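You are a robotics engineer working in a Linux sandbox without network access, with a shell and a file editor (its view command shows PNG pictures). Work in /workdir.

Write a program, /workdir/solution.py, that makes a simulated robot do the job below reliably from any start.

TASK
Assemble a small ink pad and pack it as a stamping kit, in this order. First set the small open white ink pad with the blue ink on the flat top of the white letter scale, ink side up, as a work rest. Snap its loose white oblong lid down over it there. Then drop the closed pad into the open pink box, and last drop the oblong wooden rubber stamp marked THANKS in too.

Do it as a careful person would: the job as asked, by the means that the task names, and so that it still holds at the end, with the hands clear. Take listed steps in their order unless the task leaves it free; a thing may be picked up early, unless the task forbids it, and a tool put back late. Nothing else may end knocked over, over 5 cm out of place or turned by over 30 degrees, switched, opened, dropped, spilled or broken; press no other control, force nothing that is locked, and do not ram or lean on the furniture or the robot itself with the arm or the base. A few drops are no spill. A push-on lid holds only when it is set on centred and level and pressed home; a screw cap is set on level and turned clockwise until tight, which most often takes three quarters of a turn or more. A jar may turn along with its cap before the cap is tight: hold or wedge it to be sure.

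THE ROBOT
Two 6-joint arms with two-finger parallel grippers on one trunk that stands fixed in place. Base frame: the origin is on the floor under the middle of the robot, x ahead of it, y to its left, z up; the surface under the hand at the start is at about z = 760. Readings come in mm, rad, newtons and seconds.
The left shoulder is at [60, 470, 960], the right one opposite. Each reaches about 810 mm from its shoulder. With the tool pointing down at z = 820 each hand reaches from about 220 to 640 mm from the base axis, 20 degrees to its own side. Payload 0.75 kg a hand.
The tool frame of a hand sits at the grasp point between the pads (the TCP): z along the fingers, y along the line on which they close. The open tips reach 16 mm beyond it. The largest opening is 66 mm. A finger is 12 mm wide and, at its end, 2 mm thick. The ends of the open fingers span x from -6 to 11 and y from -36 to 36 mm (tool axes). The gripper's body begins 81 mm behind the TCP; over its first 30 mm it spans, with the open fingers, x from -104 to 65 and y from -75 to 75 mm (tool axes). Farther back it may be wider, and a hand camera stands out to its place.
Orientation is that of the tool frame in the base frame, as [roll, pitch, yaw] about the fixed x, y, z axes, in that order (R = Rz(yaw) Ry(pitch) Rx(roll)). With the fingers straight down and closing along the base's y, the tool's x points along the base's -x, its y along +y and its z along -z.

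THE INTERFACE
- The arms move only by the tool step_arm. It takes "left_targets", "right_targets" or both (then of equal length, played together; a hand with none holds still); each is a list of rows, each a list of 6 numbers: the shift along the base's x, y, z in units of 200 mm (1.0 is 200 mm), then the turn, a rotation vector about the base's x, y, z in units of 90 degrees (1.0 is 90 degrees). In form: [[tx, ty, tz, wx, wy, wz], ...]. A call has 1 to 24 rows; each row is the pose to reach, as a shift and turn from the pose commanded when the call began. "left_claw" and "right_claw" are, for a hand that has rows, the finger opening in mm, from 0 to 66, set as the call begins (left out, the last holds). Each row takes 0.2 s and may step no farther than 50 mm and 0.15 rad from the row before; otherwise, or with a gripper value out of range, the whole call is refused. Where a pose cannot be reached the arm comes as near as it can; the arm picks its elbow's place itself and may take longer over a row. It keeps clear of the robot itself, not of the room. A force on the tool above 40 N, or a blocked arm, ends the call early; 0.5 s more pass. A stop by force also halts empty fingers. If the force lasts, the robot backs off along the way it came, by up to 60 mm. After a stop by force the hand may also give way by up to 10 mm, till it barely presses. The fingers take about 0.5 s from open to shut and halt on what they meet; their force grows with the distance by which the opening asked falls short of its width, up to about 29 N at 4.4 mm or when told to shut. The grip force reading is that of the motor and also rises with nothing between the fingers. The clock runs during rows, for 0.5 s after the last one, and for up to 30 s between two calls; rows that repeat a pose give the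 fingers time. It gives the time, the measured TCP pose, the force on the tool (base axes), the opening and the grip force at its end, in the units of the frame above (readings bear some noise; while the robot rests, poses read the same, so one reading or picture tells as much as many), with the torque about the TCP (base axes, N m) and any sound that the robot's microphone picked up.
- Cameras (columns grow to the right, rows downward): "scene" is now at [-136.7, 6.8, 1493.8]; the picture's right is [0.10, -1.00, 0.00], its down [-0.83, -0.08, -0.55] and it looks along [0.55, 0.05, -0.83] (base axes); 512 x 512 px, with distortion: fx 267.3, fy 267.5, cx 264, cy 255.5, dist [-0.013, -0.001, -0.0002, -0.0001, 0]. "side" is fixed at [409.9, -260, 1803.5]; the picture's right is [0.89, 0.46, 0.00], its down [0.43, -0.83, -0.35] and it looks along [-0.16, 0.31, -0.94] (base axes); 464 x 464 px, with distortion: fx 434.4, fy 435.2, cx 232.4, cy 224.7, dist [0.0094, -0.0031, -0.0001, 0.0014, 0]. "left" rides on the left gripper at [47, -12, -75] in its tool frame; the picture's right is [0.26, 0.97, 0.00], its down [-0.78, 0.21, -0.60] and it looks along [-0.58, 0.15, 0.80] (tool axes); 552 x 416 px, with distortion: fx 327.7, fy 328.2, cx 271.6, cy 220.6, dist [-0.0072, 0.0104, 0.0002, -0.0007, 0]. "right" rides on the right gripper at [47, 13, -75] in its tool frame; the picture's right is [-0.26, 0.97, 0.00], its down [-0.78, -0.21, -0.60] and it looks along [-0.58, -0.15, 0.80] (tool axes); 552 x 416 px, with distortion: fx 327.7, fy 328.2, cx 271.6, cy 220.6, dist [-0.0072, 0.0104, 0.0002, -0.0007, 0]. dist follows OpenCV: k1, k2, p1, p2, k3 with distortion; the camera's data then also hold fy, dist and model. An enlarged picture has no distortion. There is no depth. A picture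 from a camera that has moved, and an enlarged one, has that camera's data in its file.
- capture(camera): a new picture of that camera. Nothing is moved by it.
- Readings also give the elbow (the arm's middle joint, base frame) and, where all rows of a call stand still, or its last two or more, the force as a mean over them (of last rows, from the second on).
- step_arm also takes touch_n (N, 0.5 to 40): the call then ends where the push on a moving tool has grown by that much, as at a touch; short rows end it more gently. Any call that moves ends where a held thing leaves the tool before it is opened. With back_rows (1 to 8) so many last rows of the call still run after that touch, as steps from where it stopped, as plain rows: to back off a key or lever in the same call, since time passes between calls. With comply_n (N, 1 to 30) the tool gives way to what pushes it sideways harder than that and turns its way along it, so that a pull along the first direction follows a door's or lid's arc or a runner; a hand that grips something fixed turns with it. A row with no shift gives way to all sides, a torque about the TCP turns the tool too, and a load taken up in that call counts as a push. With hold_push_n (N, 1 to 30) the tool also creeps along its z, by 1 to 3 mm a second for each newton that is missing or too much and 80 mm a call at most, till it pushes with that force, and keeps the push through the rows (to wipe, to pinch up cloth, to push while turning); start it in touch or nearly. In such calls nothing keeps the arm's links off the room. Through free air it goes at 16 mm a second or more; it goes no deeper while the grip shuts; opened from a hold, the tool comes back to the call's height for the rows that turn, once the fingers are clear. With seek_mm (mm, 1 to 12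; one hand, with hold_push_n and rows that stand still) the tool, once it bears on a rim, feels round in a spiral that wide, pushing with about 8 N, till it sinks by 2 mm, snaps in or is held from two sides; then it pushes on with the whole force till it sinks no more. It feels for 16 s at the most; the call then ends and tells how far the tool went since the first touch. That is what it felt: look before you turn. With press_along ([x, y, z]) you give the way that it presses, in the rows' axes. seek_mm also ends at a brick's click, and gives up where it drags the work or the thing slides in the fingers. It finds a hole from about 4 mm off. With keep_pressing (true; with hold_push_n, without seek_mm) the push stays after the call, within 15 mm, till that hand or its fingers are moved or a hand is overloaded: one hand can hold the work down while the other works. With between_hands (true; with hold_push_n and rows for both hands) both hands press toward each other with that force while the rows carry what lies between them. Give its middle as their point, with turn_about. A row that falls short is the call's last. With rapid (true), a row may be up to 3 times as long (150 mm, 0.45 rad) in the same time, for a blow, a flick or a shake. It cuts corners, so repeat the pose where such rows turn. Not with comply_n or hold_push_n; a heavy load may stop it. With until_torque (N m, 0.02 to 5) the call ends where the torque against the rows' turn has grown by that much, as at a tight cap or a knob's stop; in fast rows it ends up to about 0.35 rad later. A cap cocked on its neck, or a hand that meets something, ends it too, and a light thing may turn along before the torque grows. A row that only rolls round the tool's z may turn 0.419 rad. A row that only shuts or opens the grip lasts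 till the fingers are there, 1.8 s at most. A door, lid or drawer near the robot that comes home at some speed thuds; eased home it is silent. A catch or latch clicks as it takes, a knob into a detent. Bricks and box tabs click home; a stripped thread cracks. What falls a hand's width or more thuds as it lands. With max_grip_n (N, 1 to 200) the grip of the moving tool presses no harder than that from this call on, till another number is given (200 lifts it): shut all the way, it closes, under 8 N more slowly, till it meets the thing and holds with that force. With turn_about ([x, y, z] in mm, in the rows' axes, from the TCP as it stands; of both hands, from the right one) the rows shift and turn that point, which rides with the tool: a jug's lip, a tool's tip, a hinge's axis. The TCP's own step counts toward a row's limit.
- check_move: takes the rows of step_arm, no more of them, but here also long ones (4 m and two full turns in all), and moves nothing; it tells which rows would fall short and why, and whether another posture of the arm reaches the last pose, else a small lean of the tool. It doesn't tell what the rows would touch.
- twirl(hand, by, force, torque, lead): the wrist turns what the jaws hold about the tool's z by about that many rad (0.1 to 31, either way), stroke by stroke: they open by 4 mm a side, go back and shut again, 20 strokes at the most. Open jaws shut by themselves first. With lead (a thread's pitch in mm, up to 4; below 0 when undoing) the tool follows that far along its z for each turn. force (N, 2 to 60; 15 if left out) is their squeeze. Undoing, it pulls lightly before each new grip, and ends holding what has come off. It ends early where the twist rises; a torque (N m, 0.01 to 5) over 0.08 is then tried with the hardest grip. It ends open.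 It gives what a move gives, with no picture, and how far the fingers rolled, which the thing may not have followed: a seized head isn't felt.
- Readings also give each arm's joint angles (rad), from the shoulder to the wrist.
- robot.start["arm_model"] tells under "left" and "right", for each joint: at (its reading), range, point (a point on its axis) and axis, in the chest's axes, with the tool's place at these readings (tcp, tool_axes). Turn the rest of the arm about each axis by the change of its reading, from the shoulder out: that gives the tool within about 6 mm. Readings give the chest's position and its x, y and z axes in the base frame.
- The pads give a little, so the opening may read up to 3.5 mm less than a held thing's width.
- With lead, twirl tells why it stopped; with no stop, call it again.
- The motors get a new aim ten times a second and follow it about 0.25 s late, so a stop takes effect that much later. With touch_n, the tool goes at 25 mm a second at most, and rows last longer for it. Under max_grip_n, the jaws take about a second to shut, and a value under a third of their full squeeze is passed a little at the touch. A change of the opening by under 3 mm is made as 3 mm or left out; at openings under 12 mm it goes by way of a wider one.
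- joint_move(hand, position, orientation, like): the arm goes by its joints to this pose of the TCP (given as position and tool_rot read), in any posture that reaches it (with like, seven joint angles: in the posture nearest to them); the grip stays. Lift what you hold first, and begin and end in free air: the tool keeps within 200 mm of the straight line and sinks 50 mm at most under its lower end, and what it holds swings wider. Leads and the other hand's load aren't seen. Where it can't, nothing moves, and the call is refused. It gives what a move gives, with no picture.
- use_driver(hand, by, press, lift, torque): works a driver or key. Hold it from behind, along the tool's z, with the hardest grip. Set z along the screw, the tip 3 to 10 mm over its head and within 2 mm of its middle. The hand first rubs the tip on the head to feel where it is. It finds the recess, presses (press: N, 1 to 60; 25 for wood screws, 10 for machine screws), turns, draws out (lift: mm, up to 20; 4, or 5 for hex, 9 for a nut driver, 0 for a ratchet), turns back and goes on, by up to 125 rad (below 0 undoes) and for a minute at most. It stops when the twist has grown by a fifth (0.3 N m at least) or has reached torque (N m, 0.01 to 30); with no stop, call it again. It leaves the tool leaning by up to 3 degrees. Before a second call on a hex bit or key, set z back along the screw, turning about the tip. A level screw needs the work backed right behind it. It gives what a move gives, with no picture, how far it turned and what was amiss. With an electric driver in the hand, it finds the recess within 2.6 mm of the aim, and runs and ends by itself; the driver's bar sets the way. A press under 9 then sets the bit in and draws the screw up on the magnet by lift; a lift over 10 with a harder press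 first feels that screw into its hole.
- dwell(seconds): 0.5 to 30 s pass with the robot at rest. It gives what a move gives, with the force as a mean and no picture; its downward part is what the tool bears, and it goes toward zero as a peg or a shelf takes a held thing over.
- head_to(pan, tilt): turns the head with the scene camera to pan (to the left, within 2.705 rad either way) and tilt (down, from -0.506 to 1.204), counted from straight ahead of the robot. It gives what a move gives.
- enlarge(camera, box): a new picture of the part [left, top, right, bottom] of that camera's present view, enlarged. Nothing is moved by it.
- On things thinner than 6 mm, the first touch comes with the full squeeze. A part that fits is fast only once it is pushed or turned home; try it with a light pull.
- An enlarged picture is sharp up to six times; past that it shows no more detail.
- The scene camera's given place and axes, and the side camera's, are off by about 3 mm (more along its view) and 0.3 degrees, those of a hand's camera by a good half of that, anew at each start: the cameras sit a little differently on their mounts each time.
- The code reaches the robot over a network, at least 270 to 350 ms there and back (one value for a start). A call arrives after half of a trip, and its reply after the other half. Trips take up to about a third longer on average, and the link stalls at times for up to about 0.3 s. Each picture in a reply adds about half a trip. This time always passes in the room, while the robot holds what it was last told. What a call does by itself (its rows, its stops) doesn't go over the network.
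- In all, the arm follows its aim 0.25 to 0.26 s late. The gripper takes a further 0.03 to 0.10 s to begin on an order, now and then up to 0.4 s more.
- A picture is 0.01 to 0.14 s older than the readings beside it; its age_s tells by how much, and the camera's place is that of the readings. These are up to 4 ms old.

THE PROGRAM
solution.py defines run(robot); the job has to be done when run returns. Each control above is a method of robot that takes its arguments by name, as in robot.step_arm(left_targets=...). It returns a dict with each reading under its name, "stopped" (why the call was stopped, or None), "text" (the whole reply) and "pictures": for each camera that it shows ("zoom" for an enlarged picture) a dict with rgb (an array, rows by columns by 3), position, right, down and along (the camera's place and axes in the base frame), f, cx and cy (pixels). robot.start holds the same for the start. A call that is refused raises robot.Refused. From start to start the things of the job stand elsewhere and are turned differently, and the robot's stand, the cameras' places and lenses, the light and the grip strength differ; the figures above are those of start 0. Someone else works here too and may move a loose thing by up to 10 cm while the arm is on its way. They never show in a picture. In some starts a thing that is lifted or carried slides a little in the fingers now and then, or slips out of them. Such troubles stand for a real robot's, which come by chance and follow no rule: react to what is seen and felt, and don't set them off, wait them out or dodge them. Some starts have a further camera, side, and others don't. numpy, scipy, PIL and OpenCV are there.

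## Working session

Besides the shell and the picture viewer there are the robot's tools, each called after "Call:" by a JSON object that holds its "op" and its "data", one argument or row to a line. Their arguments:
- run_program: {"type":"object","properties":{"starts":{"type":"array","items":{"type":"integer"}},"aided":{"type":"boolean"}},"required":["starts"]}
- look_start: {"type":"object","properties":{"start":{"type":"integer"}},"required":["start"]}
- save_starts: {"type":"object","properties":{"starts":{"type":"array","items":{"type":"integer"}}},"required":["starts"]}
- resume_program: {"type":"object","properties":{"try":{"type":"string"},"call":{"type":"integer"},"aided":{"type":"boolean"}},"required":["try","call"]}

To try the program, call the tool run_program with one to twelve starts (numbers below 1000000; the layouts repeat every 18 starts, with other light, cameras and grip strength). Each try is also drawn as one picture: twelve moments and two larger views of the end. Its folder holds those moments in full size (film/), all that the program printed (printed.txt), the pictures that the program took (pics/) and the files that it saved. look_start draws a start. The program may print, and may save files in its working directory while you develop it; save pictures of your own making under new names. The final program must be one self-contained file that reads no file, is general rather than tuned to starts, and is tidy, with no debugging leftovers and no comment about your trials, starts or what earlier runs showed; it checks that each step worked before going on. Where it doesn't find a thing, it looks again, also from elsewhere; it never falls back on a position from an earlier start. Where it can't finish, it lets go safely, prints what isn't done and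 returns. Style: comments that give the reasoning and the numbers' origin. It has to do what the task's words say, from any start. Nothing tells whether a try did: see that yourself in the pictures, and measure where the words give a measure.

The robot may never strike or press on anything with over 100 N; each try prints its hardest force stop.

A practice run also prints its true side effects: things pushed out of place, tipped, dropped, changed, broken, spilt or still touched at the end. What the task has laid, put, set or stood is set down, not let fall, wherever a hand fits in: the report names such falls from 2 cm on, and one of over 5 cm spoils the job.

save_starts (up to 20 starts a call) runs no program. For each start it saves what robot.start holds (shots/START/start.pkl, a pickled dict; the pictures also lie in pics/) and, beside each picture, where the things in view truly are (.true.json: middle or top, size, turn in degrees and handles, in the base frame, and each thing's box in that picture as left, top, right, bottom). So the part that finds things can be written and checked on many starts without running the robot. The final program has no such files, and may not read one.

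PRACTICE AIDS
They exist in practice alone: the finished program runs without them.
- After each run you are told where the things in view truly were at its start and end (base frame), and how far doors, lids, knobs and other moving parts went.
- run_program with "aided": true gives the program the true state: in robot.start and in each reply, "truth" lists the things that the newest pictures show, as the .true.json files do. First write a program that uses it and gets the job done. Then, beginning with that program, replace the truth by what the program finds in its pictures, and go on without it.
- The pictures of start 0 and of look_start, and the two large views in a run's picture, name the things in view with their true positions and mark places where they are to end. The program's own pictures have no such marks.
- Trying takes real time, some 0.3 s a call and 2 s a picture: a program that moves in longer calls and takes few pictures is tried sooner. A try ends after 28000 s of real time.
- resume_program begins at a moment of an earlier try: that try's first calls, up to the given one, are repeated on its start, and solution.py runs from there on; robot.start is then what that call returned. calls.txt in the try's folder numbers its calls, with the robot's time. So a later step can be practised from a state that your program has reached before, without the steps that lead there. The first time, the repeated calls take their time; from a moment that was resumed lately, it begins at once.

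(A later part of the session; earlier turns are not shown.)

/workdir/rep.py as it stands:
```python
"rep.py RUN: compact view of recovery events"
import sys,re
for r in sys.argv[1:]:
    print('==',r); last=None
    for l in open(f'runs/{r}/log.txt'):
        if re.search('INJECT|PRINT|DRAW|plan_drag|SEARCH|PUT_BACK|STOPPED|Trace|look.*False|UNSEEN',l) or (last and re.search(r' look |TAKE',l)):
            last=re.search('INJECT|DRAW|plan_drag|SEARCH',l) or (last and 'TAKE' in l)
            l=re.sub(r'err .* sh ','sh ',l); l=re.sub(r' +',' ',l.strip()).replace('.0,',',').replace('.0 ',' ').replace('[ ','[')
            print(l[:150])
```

Call:
{"op": "run_program", "data": {
  "starts": [186,187,188,189,190,191],
  "aided": true
}}

```text
start 186: the program ran to its end; ended at 513 s after 262 calls; force stops 0; side effects: none; picture: runs/043_start186/film.png
truly, at the start (base frame, mm): blue dye ink pad middle [413.0, 441.0, 767.0], turned -110.0 degrees; letter scale pan top [388.0, 170.0, 778.0], turned -90.0 degrees; gift box top [328.0, -99.0, 764.0], turned 82.0 degrees; wooden stamp middle [346.0, -316.0, 772.0], turned -121.0 degrees; gift box middle [328.0, -99.0, 808.0], turned 82.0 degrees; letter scale tare button middle [284.0, 115.0, 779.0], slid to -0.0 (shut 0.0, open 2.0); letter scale middle [370.0, 170.0, 769.0], turned -90.0 degrees; blue dye pad lid middle [460.0, 40.0, 766.0], turned -90.0 degrees
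truly, at the end (base frame, mm): blue dye ink pad middle [312.0, -117.0, 771.0], turned 81.0 degrees; letter scale pan top [388.0, 170.0, 778.0], turned -90.0 degrees; gift box top [328.0, -99.0, 764.0], turned 82.0 degrees; wooden stamp middle [331.0, -78.0, 776.0], turned 173.0 degrees; letter scale middle [370.0, 170.0, 769.0], turned -90.0 degrees; yellow blending tool middle [560.0, -355.0, 796.0], turned -90.0 degrees; clear top plate middle [382.0, 672.0, 761.0], turned -92.0 degrees; letter scale tare button middle [284.0, 115.0, 779.0], slid to -0.0 (shut 0.0, open 2.0); blue dye pad lid middle [312.0, -117.0, 776.0], turned 81.0 degrees; gift box middle [328.0, -99.0, 808.0], turned 82.0 degrees; peach card blank front middle [610.0, 465.0, 764.0], turned to 2.4 degrees (shut 0.0, open 178.0); peach card blank middle [610.0, 465.0, 760.0], turned -92.0 degrees; pink blending tool middle [630.0, -355.0, 796.0], turned -90.0 degrees
truly, parts that move: letter scale tare button slides from 0 (shut) to 2 (open) mm: -0 at the start, -0 to -0 on the way, -0 at the end; peach card blank front turns from 0 (shut) to 178 (open) degrees: 2.4 at the start, 2.4 to 2.4 on the way, 2.4 at the end; leaf folder flap turns from 0 (shut) to 178 (open) degrees: -0 at the start, -0 to -0 on the way, -0 at the end; top paper chest drawer slides from 0 (shut) to 495 (open) mm: 0 at the start, 0 to 0 on the way, 0 at the end; flower folder flap turns from 0 (shut) to 178 (open) degrees: -0 at the start, -0 to -0 on the way, -0 at the end; dragonfly greeting card front turns from 0 (shut) to 178 (open) degrees: -0 at the start, -0 to -0 on the way, -0 at the end; orange card flap turns from 0 (shut) to 178 (open) degrees: -0 at the start, -0 to -0 on the way, -0 at the end
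26 Setback: the ink pad is not where it was
156 Setback: dropped on purpose
220 Setback: dropped on purpose
262 Done.

start 187: the program ran to its end; ended at 427 s after 212 calls; force stops 0; side effects: none; picture: runs/043_start187/film.png
truly, at the start (base frame, mm): blue dye ink pad middle [362.0, 439.0, 767.0], turned 171.0 degrees; letter scale pan top [388.0, 220.0, 778.0], turned -90.0 degrees; gift box top [376.0, -42.0, 764.0], turned -47.0 degrees; wooden stamp middle [336.0, -317.0, 772.0], turned -28.0 degrees; gift box middle [376.0, -42.0, 808.0], turned -47.0 degrees; letter scale tare button middle [284.0, 165.0, 779.0], slid to -0.0 (shut 0.0, open 2.0); blue dye pad lid middle [460.0, 90.0, 766.0], turned -90.0 degrees; letter scale middle [370.0, 220.0, 769.0], turned -90.0 degrees; pink dye pad lid middle [589.0, -157.0, 778.0], turned -66.0 degrees; pink dye ink pad middle [589.0, -157.0, 773.0], turned -66.0 degrees; orange card flap middle [635.0, -25.0, 768.0], turned to -0.0 degrees (shut 0.0, open 178.0); coral dye pad lid middle [606.0, -194.0, 778.0], turned -66.0 degrees
truly, at the end (base frame, mm): blue dye ink pad middle [391.0, -59.0, 771.0], turned -48.0 degrees; letter scale pan top [388.0, 220.0, 778.0], turned -90.0 degrees; gift box top [376.0, -42.0, 764.0], turned -47.0 degrees; wooden stamp middle [360.0, -25.0, 776.0], turned -136.0 degrees; letter scale middle [370.0, 220.0, 769.0], turned -90.0 degrees; letter scale tare button middle [284.0, 165.0, 779.0], slid to -0.0 (shut 0.0, open 2.0); yellow blending tool middle [560.0, -305.0, 796.0], turned -90.0 degrees; clear top plate middle [382.0, 722.0, 761.0], turned -92.0 degrees; blue cleaning cloth middle [358.0, -742.0, 761.0], its own corners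 [[251.0, -645.0, 761.0], [259.0, -843.0, 761.0], [458.0, -835.0, 761.0], [450.0, -638.0, 761.0]], 100% lying open; cream card panel middle [595.0, -535.0, 760.0], turned -87.0 degrees; peach card blank front middle [610.0, 515.0, 764.0], turned to 2.4 degrees (shut 0.0, open 178.0); peach card blank middle [610.0, 515.0, 760.0], turned -92.0 degrees
truly, parts that move: letter scale tare button slides from 0 (shut) to 2 (open) mm: -0 at the start, -0 to -0 on the way, -0 at the end; orange card flap turns from 0 (shut) to 178 (open) degrees: -0 at the start, -0 to -0 on the way, -0 at the end; peach card blank front turns from 0 (shut) to 178 (open) degrees: 2.4 at the start, 2.4 to 2.4 on the way, 2.4 at the end; leaf folder flap turns from 0 (shut) to 178 (open) degrees: -0 at the start, -0 to -0 on the way, -0 at the end; flower folder flap turns from 0 (shut) to 178 (open) degrees: -0 at the start, -0 to -0 on the way, -0 at the end; top paper chest drawer slides from 0 (shut) to 495 (open) mm: 0 at the start, 0 to 0 on the way, 0 at the end; dragonfly greeting card front turns from 0 (shut) to 178 (open) degrees: -0 at the start, -0 to -0 on the way, -0 at the end; top tool chest drawer slides from 0 (shut) to 495 (open) mm: 0 at the start, 0 to 0 on the way, 0 at the end
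31 Setback: dropped on purpose
172 Setback: dropped on purpose
212 Done.

start 188: the program ran to its end; ended at 627 s after 286 calls; force stops 0; side effects: none; picture: runs/043_start188/film.png
truly, at the start (base frame, mm): blue dye ink pad middle [441.0, 412.0, 767.0], turned -168.0 degrees; letter scale pan top [388.0, 170.0, 778.0], turned -90.0 degrees; gift box top [321.0, -55.0, 764.0], turned -94.0 degrees; wooden stamp middle [331.0, -362.0, 772.0], turned 61.0 degrees; letter scale tare button middle [284.0, 115.0, 779.0], slid to -0.0 (shut 0.0, open 2.0); gift box middle [321.0, -55.0, 808.0], turned -94.0 degrees; letter scale middle [370.0, 170.0, 769.0], turned -90.0 degrees; blue dye pad lid middle [460.0, 40.0, 766.0], turned -90.0 degrees
truly, at the end (base frame, mm): blue dye ink pad middle [320.0, -76.0, 771.0], turned -94.0 degrees; letter scale pan top [388.0, 170.0, 778.0], turned -90.0 degrees; gift box top [321.0, -55.0, 764.0], turned -94.0 degrees; wooden stamp middle [331.0, -39.0, 781.0], turned 178.0 degrees; yellow blending tool middle [560.0, -355.0, 796.0], turned -90.0 degrees; letter scale middle [370.0, 170.0, 769.0], turned -90.0 degrees; clear top plate middle [382.0, 672.0, 761.0], turned -92.0 degrees; letter scale tare button middle [284.0, 115.0, 779.0], slid to -0.0 (shut 0.0, open 2.0); pink blending tool middle [630.0, -355.0, 796.0], turned -90.0 degrees; blue dye pad lid middle [320.0, -76.0, 776.0], turned 86.0 degrees; peach card blank front middle [610.0, 465.0, 764.0], turned to 2.4 degrees (shut 0.0, open 178.0); peach card blank middle [610.0, 465.0, 760.0], turned -92.0 degrees; gift box middle [321.0, -55.0, 808.0], turned -94.0 degrees
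truly, parts that move: letter scale tare button slides from 0 (shut) to 2 (open) mm: -0 at the start, -0 to -0 on the way, -0 at the end; peach card blank front turns from 0 (shut) to 178 (open) degrees: 2.4 at the start, 2.4 to 2.4 on the way, 2.4 at the end; leaf folder flap turns from 0 (shut) to 178 (open) degrees: -0 at the start, -0 to -0 on the way, -0 at the end; top paper chest drawer slides from 0 (shut) to 495 (open) mm: 0 at the start, 0 to 0 on the way, 0 at the end; flower folder flap turns from 0 (shut) to 178 (open) degrees: -0 at the start, -0 to -0 on the way, -0 at the end; dragonfly greeting card front turns from 0 (shut) to 178 (open) degrees: -0 at the start, -0 to -0 on the way, -0 at the end; orange card flap turns from 0 (shut) to 178 (open) degrees: -0 at the start, -0 to -0 on the way, -0 at the end
71 Setback: dropped on purpose
243 Setback: dropped on purpose
286 Done.

start 189: the program ran to its end; ended at 599 s after 303 calls; force stops 0; side effects: none; picture: runs/043_start189/film.png
truly, at the start (base frame, mm): blue dye ink pad middle [438.0, 296.0, 767.0], turned 80.0 degrees; letter scale pan top [388.0, 170.0, 778.0], turned -90.0 degrees; gift box top [336.0, -76.0, 764.0], turned 173.0 degrees; wooden stamp middle [383.0, -307.0, 772.0], turned -98.0 degrees; gift box middle [336.0, -76.0, 808.0], turned 173.0 degrees; letter scale tare button middle [284.0, 115.0, 779.0], slid to -0.0 (shut 0.0, open 2.0); blue dye pad lid middle [460.0, 40.0, 766.0], turned -90.0 degrees; letter scale middle [370.0, 170.0, 769.0], turned -90.0 degrees; pink dye pad lid middle [589.0, -207.0, 778.0], turned -66.0 degrees; pink dye ink pad middle [589.0, -207.0, 773.0], turned -66.0 degrees; coral dye pad lid middle [606.0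, -244.0, 778.0], turned -66.0 degrees; orange card flap middle [635.0, -75.0, 768.0], turned to -0.0 degrees (shut 0.0, open 178.0); coral dye ink pad middle [606.0, -244.0, 773.0], turned -66.0 degrees; yellow blending tool middle [560.0, -355.0, 796.0], turned -90.0 degrees; orange greeting card middle [677.0, -88.0, 767.0], turned -111.0 degrees
truly, at the end (base frame, mm): blue dye ink pad middle [318.0, -72.0, 776.0], turned 169.0 degrees; letter scale pan top [388.0, 170.0, 778.0], turned -90.0 degrees; gift box top [336.0, -76.0, 764.0], turned 173.0 degrees; wooden stamp middle [359.0, -78.0, 776.0], turned 77.0 degrees; letter scale middle [370.0, 170.0, 769.0], turned -90.0 degrees; yellow blending tool middle [560.0, -355.0, 796.0], turned -90.0 degrees; clear top plate middle [382.0, 672.0, 761.0], turned -92.0 degrees; letter scale tare button middle [284.0, 115.0, 779.0], slid to -0.0 (shut 0.0, open 2.0); gift box middle [336.0, -76.0, 808.0], turned 173.0 degrees; peach card blank front middle [610.0, 465.0, 764.0], turned to 2.4 degrees (shut 0.0, open 178.0); peach card blank middle [610.0, 465.0, 760.0], turned -92.0 degrees; pink blending tool middle [630.0, -355.0, 796.0], turned -90.0 degrees; blue dye pad lid middle [318.0, -72.0, 770.0], turned -12.0 degrees
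truly, parts that move: letter scale tare button slides from 0 (shut) to 2 (open) mm: -0 at the start, -0 to -0 on the way, -0 at the end; orange card flap turns from 0 (shut) to 178 (open) degrees: -0 at the start, -0 to -0 on the way, -0 at the end; peach card blank front turns from 0 (shut) to 178 (open) degrees: 2.4 at the start, 2.4 to 2.4 on the way, 2.4 at the end; leaf folder flap turns from 0 (shut) to 178 (open) degrees: -0 at the start, -0 to -0 on the way, -0 at the end; flower folder flap turns from 0 (shut) to 178 (open) degrees: -0 at the start, -0 to -0 on the way, -0 at the end; dragonfly greeting card front turns from 0 (shut) to 178 (open) degrees: -0 at the start, -0 to -0 on the way, -0 at the end; punch lever turns from 0 (shut) to 15 (open) degrees: -0 at the start, -0 to -0 on the way, -0 at the end; embosser crank turns from 0 (shut) to 360 (open) degrees: -0 at the start, -0 to -0 on the way, -0 at the end
137 Setback: dropped on purpose
258 Setback: dropped on purpose
303 Done.

start 190: the program ran to its end; ended at 2204 s after 905 calls; force stops 0; side effects: stamp thanks on the floor; picture: runs/043_start190/film.png
truly, at the start (base frame, mm): blue dye ink pad middle [435.0, 377.0, 767.0], turned -26.0 degrees; letter scale pan top [388.0, 170.0, 778.0], turned -90.0 degrees; gift box top [310.0, -80.0, 764.0], turned -104.0 degrees; wooden stamp middle [318.0, -232.0, 772.0], turned 111.0 degrees; gift box middle [310.0, -80.0, 808.0], turned -104.0 degrees; letter scale tare button middle [284.0, 115.0, 779.0], slid to -0.0 (shut 0.0, open 2.0); blue dye pad lid middle [460.0, 40.0, 766.0], turned -90.0 degrees; letter scale middle [370.0, 170.0, 769.0], turned -90.0 degrees; pink dye pad lid middle [589.0, -207.0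, 778.0], turned -66.0 degrees; pink dye ink pad middle [589.0, -207.0, 773.0], turned -66.0 degrees; orange card flap middle [635.0, -75.0, 768.0], turned to -0.0 degrees (shut 0.0, open 178.0); coral dye pad lid middle [606.0, -244.0, 778.0], turned -66.0 degrees; coral dye ink pad middle [606.0, -244.0, 773.0], turned -66.0 degrees; yellow blending tool middle [560.0, -355.0, 796.0], turned -90.0 degrees; orange greeting card middle [677.0, -88.0, 767.0], turned -111.0 degrees
truly, at the end (base frame, mm): blue dye ink pad middle [331.0, -84.0, 771.0], turned 166.0 degrees; letter scale pan top [388.0, 170.0, 778.0], turned -90.0 degrees; gift box top [310.0, -80.0, 764.0], turned -104.0 degrees; wooden stamp middle [460.0, -93.0, 12.0], turned -74.0 degrees; letter scale middle [370.0, 170.0, 769.0], turned -90.0 degrees; yellow blending tool middle [560.0, -355.0, 796.0], turned -90.0 degrees; clear top plate middle [382.0, 672.0, 761.0], turned -92.0 degrees; letter scale tare button middle [284.0, 115.0, 779.0], slid to -0.0 (shut 0.0, open 2.0); gift box middle [310.0, -80.0, 808.0], turned -104.0 degrees; peach card blank front middle [610.0, 465.0, 764.0], turned to 2.4 degrees (shut 0.0, open 178.0); peach card blank middle [610.0, 465.0, 760.0], turned -92.0 degrees; blue dye pad lid middle [331.0, -84.0, 776.0], turned 165.0 degrees; pink blending tool middle [630.0, -355.0, 796.0], turned -90.0 degrees
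truly, parts that move: letter scale tare button slides from 0 (shut) to 2 (open) mm: -0 at the start, -0 to -0 on the way, -0 at the end; orange card flap turns from 0 (shut) to 178 (open) degrees: -0 at the start, -0 to -0 on the way, -0 at the end; peach card blank front turns from 0 (shut) to 178 (open) degrees: 2.4 at the start, 2.4 to 2.4 on the way, 2.4 at the end; leaf folder flap turns from 0 (shut) to 178 (open) degrees: -0 at the start, -0 to -0 on the way, -0 at the end; flower folder flap turns from 0 (shut) to 178 (open) degrees: -0 at the start, -0 to -0 on the way, -0 at the end; top paper chest drawer slides from 0 (shut) to 495 (open) mm: 0 at the start, 0 to 0 on the way, 0 at the end; dragonfly greeting card front turns from 0 (shut) to 178 (open) degrees: -0 at the start, -0 to -0 on the way, -0 at the end; punch lever turns from 0 (shut) to 15 (open) degrees: -0 at the start, -0 to -0 on the way, -0 at the end
105 Setback: dropped on purpose
169 Setback: dropped on purpose
237 Setback: not to be seen: stamp
274 Setback: the stamp is not where it was
313 Setback: the fingers missed the stamp
364 Setback: the fingers missed the stamp
398 Setback: the fingers missed the stamp
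431 Setback: the stamp is not where it was
493 Setback: not to be seen: stamp
529 Setback: the stamp is not where it was
603 Setback: not to be seen: stamp
630 Setback: the stamp is not where it was
703 Setback: not to be seen: stamp
731 Setback: the stamp is not where it was
803 Setback: not to be seen: stamp
831 Setback: the stamp is not where it was
903 Setback: not to be seen: stamp
905 Not done: drop the stamp into the box

start 191: the program ran to its end; ended at 766 s after 405 calls; force stops 0; side effects: dye blue on the floor; dye blue/cap on the floor; picture: runs/043_start191/film.png
truly, at the start (base frame, mm): blue dye ink pad middle [347.0, 337.0, 767.0], turned 61.0 degrees; letter scale pan top [388.0, 170.0, 778.0], turned -90.0 degrees; gift box top [388.0, -90.0, 764.0], turned 27.0 degrees; wooden stamp middle [444.0, -258.0, 772.0], turned 98.0 degrees; gift box middle [388.0, -90.0, 808.0], turned 27.0 degrees; letter scale tare button middle [284.0, 115.0, 779.0], slid to -0.0 (shut 0.0, open 2.0); letter scale middle [370.0, 170.0, 769.0], turned -90.0 degrees; blue dye pad lid middle [460.0, 40.0, 766.0], turned -90.0 degrees; pink dye pad lid middle [589.0, -207.0, 778.0], turned -66.0 degrees; pink dye ink pad middle [589.0, -207.0, 773.0], turned -66.0 degrees; coral dye pad lid middle [606.0, -244.0, 778.0], turned -66.0 degrees; coral dye ink pad middle [606.0, -244.0, 773.0], turned -66.0 degrees; orange card flap middle [635.0, -75.0, 768.0], turned to -0.0 degrees (shut 0.0, open 178.0); yellow blending tool middle [560.0, -355.0, 796.0], turned -90.0 degrees; orange greeting card middle [677.0, -88.0, 767.0], turned -111.0 degrees
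truly, at the end (base frame, mm): blue dye ink pad middle [316.0, -51.0, 12.0], turned 169.0 degrees; letter scale pan top [388.0, 170.0, 778.0], turned -90.0 degrees; gift box top [388.0, -90.0, 764.0], turned 27.0 degrees; wooden stamp middle [444.0, -258.0, 772.0], turned 98.0 degrees; yellow blending tool middle [560.0, -355.0, 796.0], turned -90.0 degrees; letter scale middle [370.0, 170.0, 769.0], turned -90.0 degrees; clear top plate middle [382.0, 672.0, 761.0], turned -92.0 degrees; letter scale tare button middle [284.0, 115.0, 779.0], slid to -0.0 (shut 0.0, open 2.0); gift box middle [388.0, -90.0, 808.0], turned 27.0 degrees; peach card blank front middle [610.0, 465.0, 764.0], turned to 2.4 degrees (shut 0.0, open 178.0); peach card blank middle [610.0, 465.0, 760.0], turned -92.0 degrees; pink blending tool middle [630.0, -355.0, 796.0], turned -90.0 degrees
truly, parts that move: letter scale tare button slides from 0 (shut) to 2 (open) mm: -0 at the start, -0 to -0 on the way, -0 at the end; orange card flap turns from 0 (shut) to 178 (open) degrees: -0 at the start, -0 to -0 on the way, -0 at the end; peach card blank front turns from 0 (shut) to 178 (open) degrees: 2.4 at the start, 2.4 to 2.4 on the way, 2.4 at the end; leaf folder flap turns from 0 (shut) to 178 (open) degrees: -0 at the start, -0 to -0 on the way, -0 at the end; flower folder flap turns from 0 (shut) to 178 (open) degrees: -0 at the start, -0 to -0 on the way, -0 at the end; dragonfly greeting card front turns from 0 (shut) to 178 (open) degrees: -0 at the start, -0 to -0 on the way, -0 at the end; punch lever turns from 0 (shut) to 15 (open) degrees: -0 at the start, -0 to -0 on the way, -0 at the end; embosser crank turns from 0 (shut) to 360 (open) degrees: -0 at the start, -0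 to -0 on the way, -0 at the end
69 Setback: dropped on purpose
179 Setback: dropped on purpose
245 Setback: not to be seen: closed pad
296 Setback: not to be seen: closed pad
347 Setback: not to be seen: closed pad
404 Setback: not to be seen: closed pad
405 Not done: drop the closed pad into the box; drop the stamp into the box
```

```bash
cd /workdir; mv drops.json drops_043.json; cp final_v6.py solution.py; python3 rep.py 043_start190 | head -24; echo; python3 rep.py 043_start191 | sed -n '1,14p'; grep -A14 "INJECTED DROP \['closed" runs/043_start191/log.txt | grep -v "  move" | cut -c1-170
```

```text
== 043_start190
[76 135s] look ink pad False 2 [391.2 167. 778. ] y-42.4 t0 sh [0.62, 0.0] TRUE [355, 121.0] z812 y-132 t0
[104 197s] INJECTED DROP ['closed pad', 'z>95'] [344.7 48.6 852.7] y-83.3 t10.9
[105 198s] PRINT Setback: dropped on purpose
[135 255s] look box False 2 [310.9 -79.6 760. ] y-14.1 t0 sh [0.12, 0.12] TRUE [310, -80.0] z760 y-104 t0
[168 339s] INJECTED DROP ['stamp', 'box<-25'] [311.8 -157.3 878.8] y-93.3 t9.0
[169 341s] PRINT Setback: dropped on purpose
[188 382s] look stamp False 2 [312. -157. 760.] y-93.4 t0 sh [0, 0.0] TRUE [460, -93.0] z0 y-74 t180
[237 509s] SEARCH stamp False [312. -157. 760.] y-93.4 t0 TRUE [460, -93.0] z0 y-74 t180
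[237 509s] PRINT Setback: not to be seen: stamp
[253 545s] look stamp False 2 [312. -157. 760.] y-93.4 t0 sh [0.36, 0.35] TRUE [460, -93.0] z0 y-74 t180
[266 583s] SEARCH stamp True [615.4 -69.1 760. ] y-110.1 t0 TRUE [460, -93.0] z0 y-74 t180
[266 583s] TAKE right stamp
[271 600s] look stamp True 1 [616.9 -75.3 760. ] y-111.9 t0 sh [0.75, 0.56] TRUE [460, -93.0] z0 y-74 t180
[274 603s] look stamp False 2 [616.9 -75.3 760. ] y-111.9 t0 sh [0.59, 0.58] TRUE [460, -93.0] z0 y-74 t180
[274 603s] PRINT Setback: the stamp is not where it was
[293 655s] SEARCH stamp True [610.4 -96.8 770.2] y-110.3 t0 TRUE [460, -93.0] z0 y-74 t180
[293 655s] TAKE right stamp
[297 663s] look stamp True 2 [605.9 -113.5 775.2] y-110.7 t0 sh [0.74, 0.7] TRUE [460, -93.0] z0 y-74 t180
[313 694s] PRINT Setback: the fingers missed the stamp
[334 746s] look stamp False 2 [602.6 -116.6 760. ] y-110.2 t0 sh [0.72, 0.64] TRUE [460, -93.0] z0 y-74 t180
[339 764s] SEARCH stamp True [601. -93.2 760. ] y-110.6 t0 TRUE [460, -93.0] z0 y-74 t180
[339 764s] TAKE right stamp
[346 787s] look stamp True 2 [602.4 -117.8 760. ] y-110.9 t0 sh [0.92, 0.77] TRUE [460, -93.0] z0 y-74 t180

== 043_start191
[68 116s] INJECTED DROP ['lid', 'pad<-5'] [370.6 134.1 815.3] y-41.9 t0.7
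[69 118s] PRINT Setback: dropped on purpose
[80 133s] DRAW_OUT lid
[85 151s] look lid True 2 [369.1 131.1 779.8] y-44.1 t0 sh [0.94, 0.94] TRUE [373, 137.0] z778 y-132 t10
[116 200s] look ink pad False 2 [384.9 166.7 778. ] y-42.9 t0 sh [0, 0.0] TRUE [353, 111.0] z798 y47 t1
[148 270s] grip closed pad UNSEEN [2.6 -0.6 18.6] sh [1, 1.0] [300.5 21.4 777.9] y-80.2 t0.1 TRUE [305, 27.0] z783 y-170 t0
[178 337s] INJECTED DROP ['closed pad', 'box<-22'] [325.4 -35.1 879.4] y-114.5 t6.9
[179 340s] PRINT Setback: dropped on purpose
[245 475s] SEARCH closed pad False [324.9 -36.4 760. ] y-114.5 t0.0
[245 475s] PRINT Setback: not to be seen: closed pad
[296 561s] SEARCH closed pad False [324.9 -36.4 760. ] y-114.5 t0.0
[296 561s] PRINT Setback: not to be seen: closed pad
[347 649s] SEARCH closed pad False [324.9 -36.4 760. ] y-114.5 t0.0
[178 337s] INJECTED DROP ['closed pad', 'box<-22'] [325.4 -35.1 879.4] y-114.5 t6.9
[179 340s]   fingers 54.0 53.5 0.1
[179 340s] PRINT Setback: dropped on purpose
[180 341s]    ! heard: thud
[181 343s]   fingers 54.0 53.5 0.2
[185 357s] WORK
[187 357s]  glance box True Carton [385.4 -93.8 760. ] y26.6 t0.0 TRUE [388.0, -90.0] z760.0 y27.0 t0
[188 357s]  glance scale True Panel [367.6 165.5 760. ] y-0.5 t0.0 TRUE [370.0, 170.0] z760.0 y-90.0 t0
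[192 357s]  glance closed pad False Label [324.9 -36.4 760. ] y-114.5 t0.0 
[196 357s]  glance stamp True Block [ 437.3 -259.9  760. ] y-82.0 t0.0 TRUE [444.0, -258.0] z760.0 y98.0 t0
```

```bash
cd /workdir && sed -n '/INJECTED DROP \[.stamp/,/^\[43[2-9] /p' runs/043_start190/log.txt | grep "stamp\|lower\|fingers 0\|PRINT\|heard" | sed 's/err .* sh /sh /; s/\.0,/,/g; s/\.0 / /g; s/  */ /g; s/\[ /[/g' | cut -c1-150 | head -48
```

```text
[168 339s] INJECTED DROP ['stamp', 'box<-25'] [311.8 -157.3 878.8] y-93.3 t9.0
[169 341s] ! heard: thud
[169 341s] PRINT Setback: dropped on purpose
[179 358s] glance stamp False Block [312. -157. 760.] y-93.4 t0 TRUE [460, -93.0] z0 y-74 t180
[188 382s] look stamp False 2 [312. -157. 760.] y-93.4 t0 sh [0, 0.0] TRUE [460, -93.0] z0 y-74 t180
[237 509s] SEARCH stamp False [312. -157. 760.] y-93.4 t0 TRUE [460, -93.0] z0 y-74 t180
[237 509s] PRINT Setback: not to be seen: stamp
[242 512s] glance stamp False Block [312. -157. 760.] y-93.4 t0 TRUE [460, -93.0] z0 y-74 t180
[253 545s] look stamp False 2 [312. -157. 760.] y-93.4 t0 sh [0.36, 0.35] TRUE [460, -93.0] z0 y-74 t180
[266 583s] SEARCH stamp True [615.4 -69.1 760. ] y-110.1 t0 TRUE [460, -93.0] z0 y-74 t180
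[266 583s] TAKE right stamp
[271 600s] look stamp True 1 [616.9 -75.3 760. ] y-111.9 t0 sh [0.75, 0.56] TRUE [460, -93.0] z0 y-74 t180
[274 603s] look stamp False 2 [616.9 -75.3 760. ] y-111.9 t0 sh [0.59, 0.58] TRUE [460, -93.0] z0 y-74 t180
[274 603s] PRINT Setback: the stamp is not where it was
[283 627s] glance stamp False Tumbled [616.9 -75.3 760. ] y-111.9 t0 TRUE [460, -93.0] z0 y-74 t180
[293 655s] look stamp True 2 [610.4 -96.8 770.2] y-110.3 t0 sh [0.59, 0.59] TRUE [460, -93.0] z0 y-74 t180
[293 655s] SEARCH stamp True [610.4 -96.8 770.2] y-110.3 t0 TRUE [460, -93.0] z0 y-74 t180
[293 655s] TAKE right stamp
[297 663s] look stamp True 2 [605.9 -113.5 775.2] y-110.7 t0 sh [0.74, 0.7] TRUE [460, -93.0] z0 y-74 t180
[300 668s] look stamp True 2 [603.4 -120.2 776.7] y-110.6 t0 sh [0.86, 0.67] TRUE [460, -93.0] z0 y-74 t180
[305 677s] look stamp True 2 [603.2 -118.9 760. ] y-110.8 t0 sh [0.91, 0.85] TRUE [460, -93.0] z0 y-74 t180
[307 683s] look stamp True 1 [600.7 -127. 760. ] y-110.7 t0 sh [0.85, 0.77] TRUE [460, -93.0] z0 y-74 t180
[309 687s] look stamp True 1 [603.2 -118.5 760. ] y-110.6 t0 sh [0.86, 0.86] TRUE [460, -93.0] z0 y-74 t180
[312 692s] lower 2 [0.8 -0.9 1.3][0.1 -0.1 -0.4] F [-15. -7. 5.]
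[313 694s] fingers 0 0 26.1
[313 694s] PRINT Setback: the fingers missed the stamp
[324 720s] glance stamp False Tumbled [602.6 -116.6 760. ] y-110.2 t0 TRUE [460, -93.0] z0 y-74 t180
[334 746s] look stamp False 2 [602.6 -116.6 760. ] y-110.2 t0 sh [0.72, 0.64] TRUE [460, -93.0] z0 y-74 t180
[339 764s] SEARCH stamp True [601. -93.2 760. ] y-110.6 t0 TRUE [460, -93.0] z0 y-74 t180
[339 764s] TAKE right stamp
[346 787s] look stamp True 2 [602.4 -117.8 760. ] y-110.9 t0 sh [0.92, 0.77] TRUE [460, -93.0] z0 y-74 t180
[348 792s] look stamp True 1 [598.8 -128.6 760. ] y-110.5 t0 sh [0.85, 0.77] TRUE [460, -93.0] z0 y-74 t180
[352 797s] look stamp True 2 [615.3 -122.6 760. ] y-110.6 t0 sh [0.85, 0.79] TRUE [460, -93.0] z0 y-74 t180
[355 802s] look stamp True 2 [603.1 -131. 760. ] y-110.6 t0 sh [0.93, 0.93] TRUE [460, -93.0] z0 y-74 t180
[357 807s] look stamp True 1 [600.1 -131.7 760. ] y-110.6 t0 sh [0.86, 0.77] TRUE [460, -93.0] z0 y-74 t180
[360 811s] look stamp True 2 [614.1 -125. 760. ] y-110.5 t0 sh [0.87, 0.87] TRUE [460, -93.0] z0 y-74 t180
[363 818s] lower 2 [-0.4 0.7 -0.6][0.3 -0. 0.2] F [7. 3. 5.]
[364 820s] fingers 0 0 23.4
[364 820s] PRINT Setback: the fingers missed the stamp
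[375 847s] glance stamp False Tumbled [613. -125.5 760. ] y-110.4 t0 TRUE [460, -93.0] z0 y-74 t180
[384 874s] look stamp True 1 [605.9 -122.7 760. ] y-110.7 t0 sh [0.65, 0.61] TRUE [460, -93.0] z0 y-74 t180
[384 874s] SEARCH stamp True [605.9 -122.7 760. ] y-110.7 t0 TRUE [460, -93.0] z0 y-74 t180
[384 874s] TAKE right stamp
[387 878s] look stamp True 1 [602.1 -126.7 760. ] y-110.7 t0 sh [0.8, 0.69] TRUE [460, -93.0] z0 y-74 t180
[393 886s] look stamp True 2 [617. -132. 760.] y-110.7 t0 sh [0.9, 0.85] TRUE [460, -93.0] z0 y-74 t180
[397 894s] lower 2 [-1. -0.6 -0.9][-0.1 0.4 -0.2] F [-16. -8. 6.]
[398 896s] fingers 0 0 26.1
[398 896s] PRINT Setback: the fingers missed the stamp
```

```bash
cd /workdir && ls && cmp solution.py final_v6.py && echo same && wc -l solution.py src/*.py
```

```text
__pycache__
ba.py
ba2.py
build.py
dev.py
dims.py
drops_043.json
drops_old.json
ds.py
ed.py
exp1.py
final_v6.py
fing.py
fuzz.py
kin.py
lg.sh
lib0.py
main.py
o1.txt
o2.txt
old5.py
pics
pk.py
rep.py
rs.py
runs
seat.py
sheet.py
shots
solution.py
solution_wrap.py
src
src_v0
src_v1
src_v2
src_v3
src_v4
src_v5
src_v6
start0
stat.py
sub.py
t1.py
t10.py
t11.py
t12.py
t13.pkl
t13.py
t14.py
t15.py
t16.py
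t17.py
t18.py
t19.py
t2.py
t20.py
t3.py
t4.py
t5.py
t6.py
t7.py
t8.py
t9.py
tvis.py
wrap.py
same
  1494 solution.py
    89 src/a_geometry.py
   423 src/b_vision.py
   242 src/c_arm.py
   299 src/d_bench.py
   441 src/e_job.py
  2988 total
```

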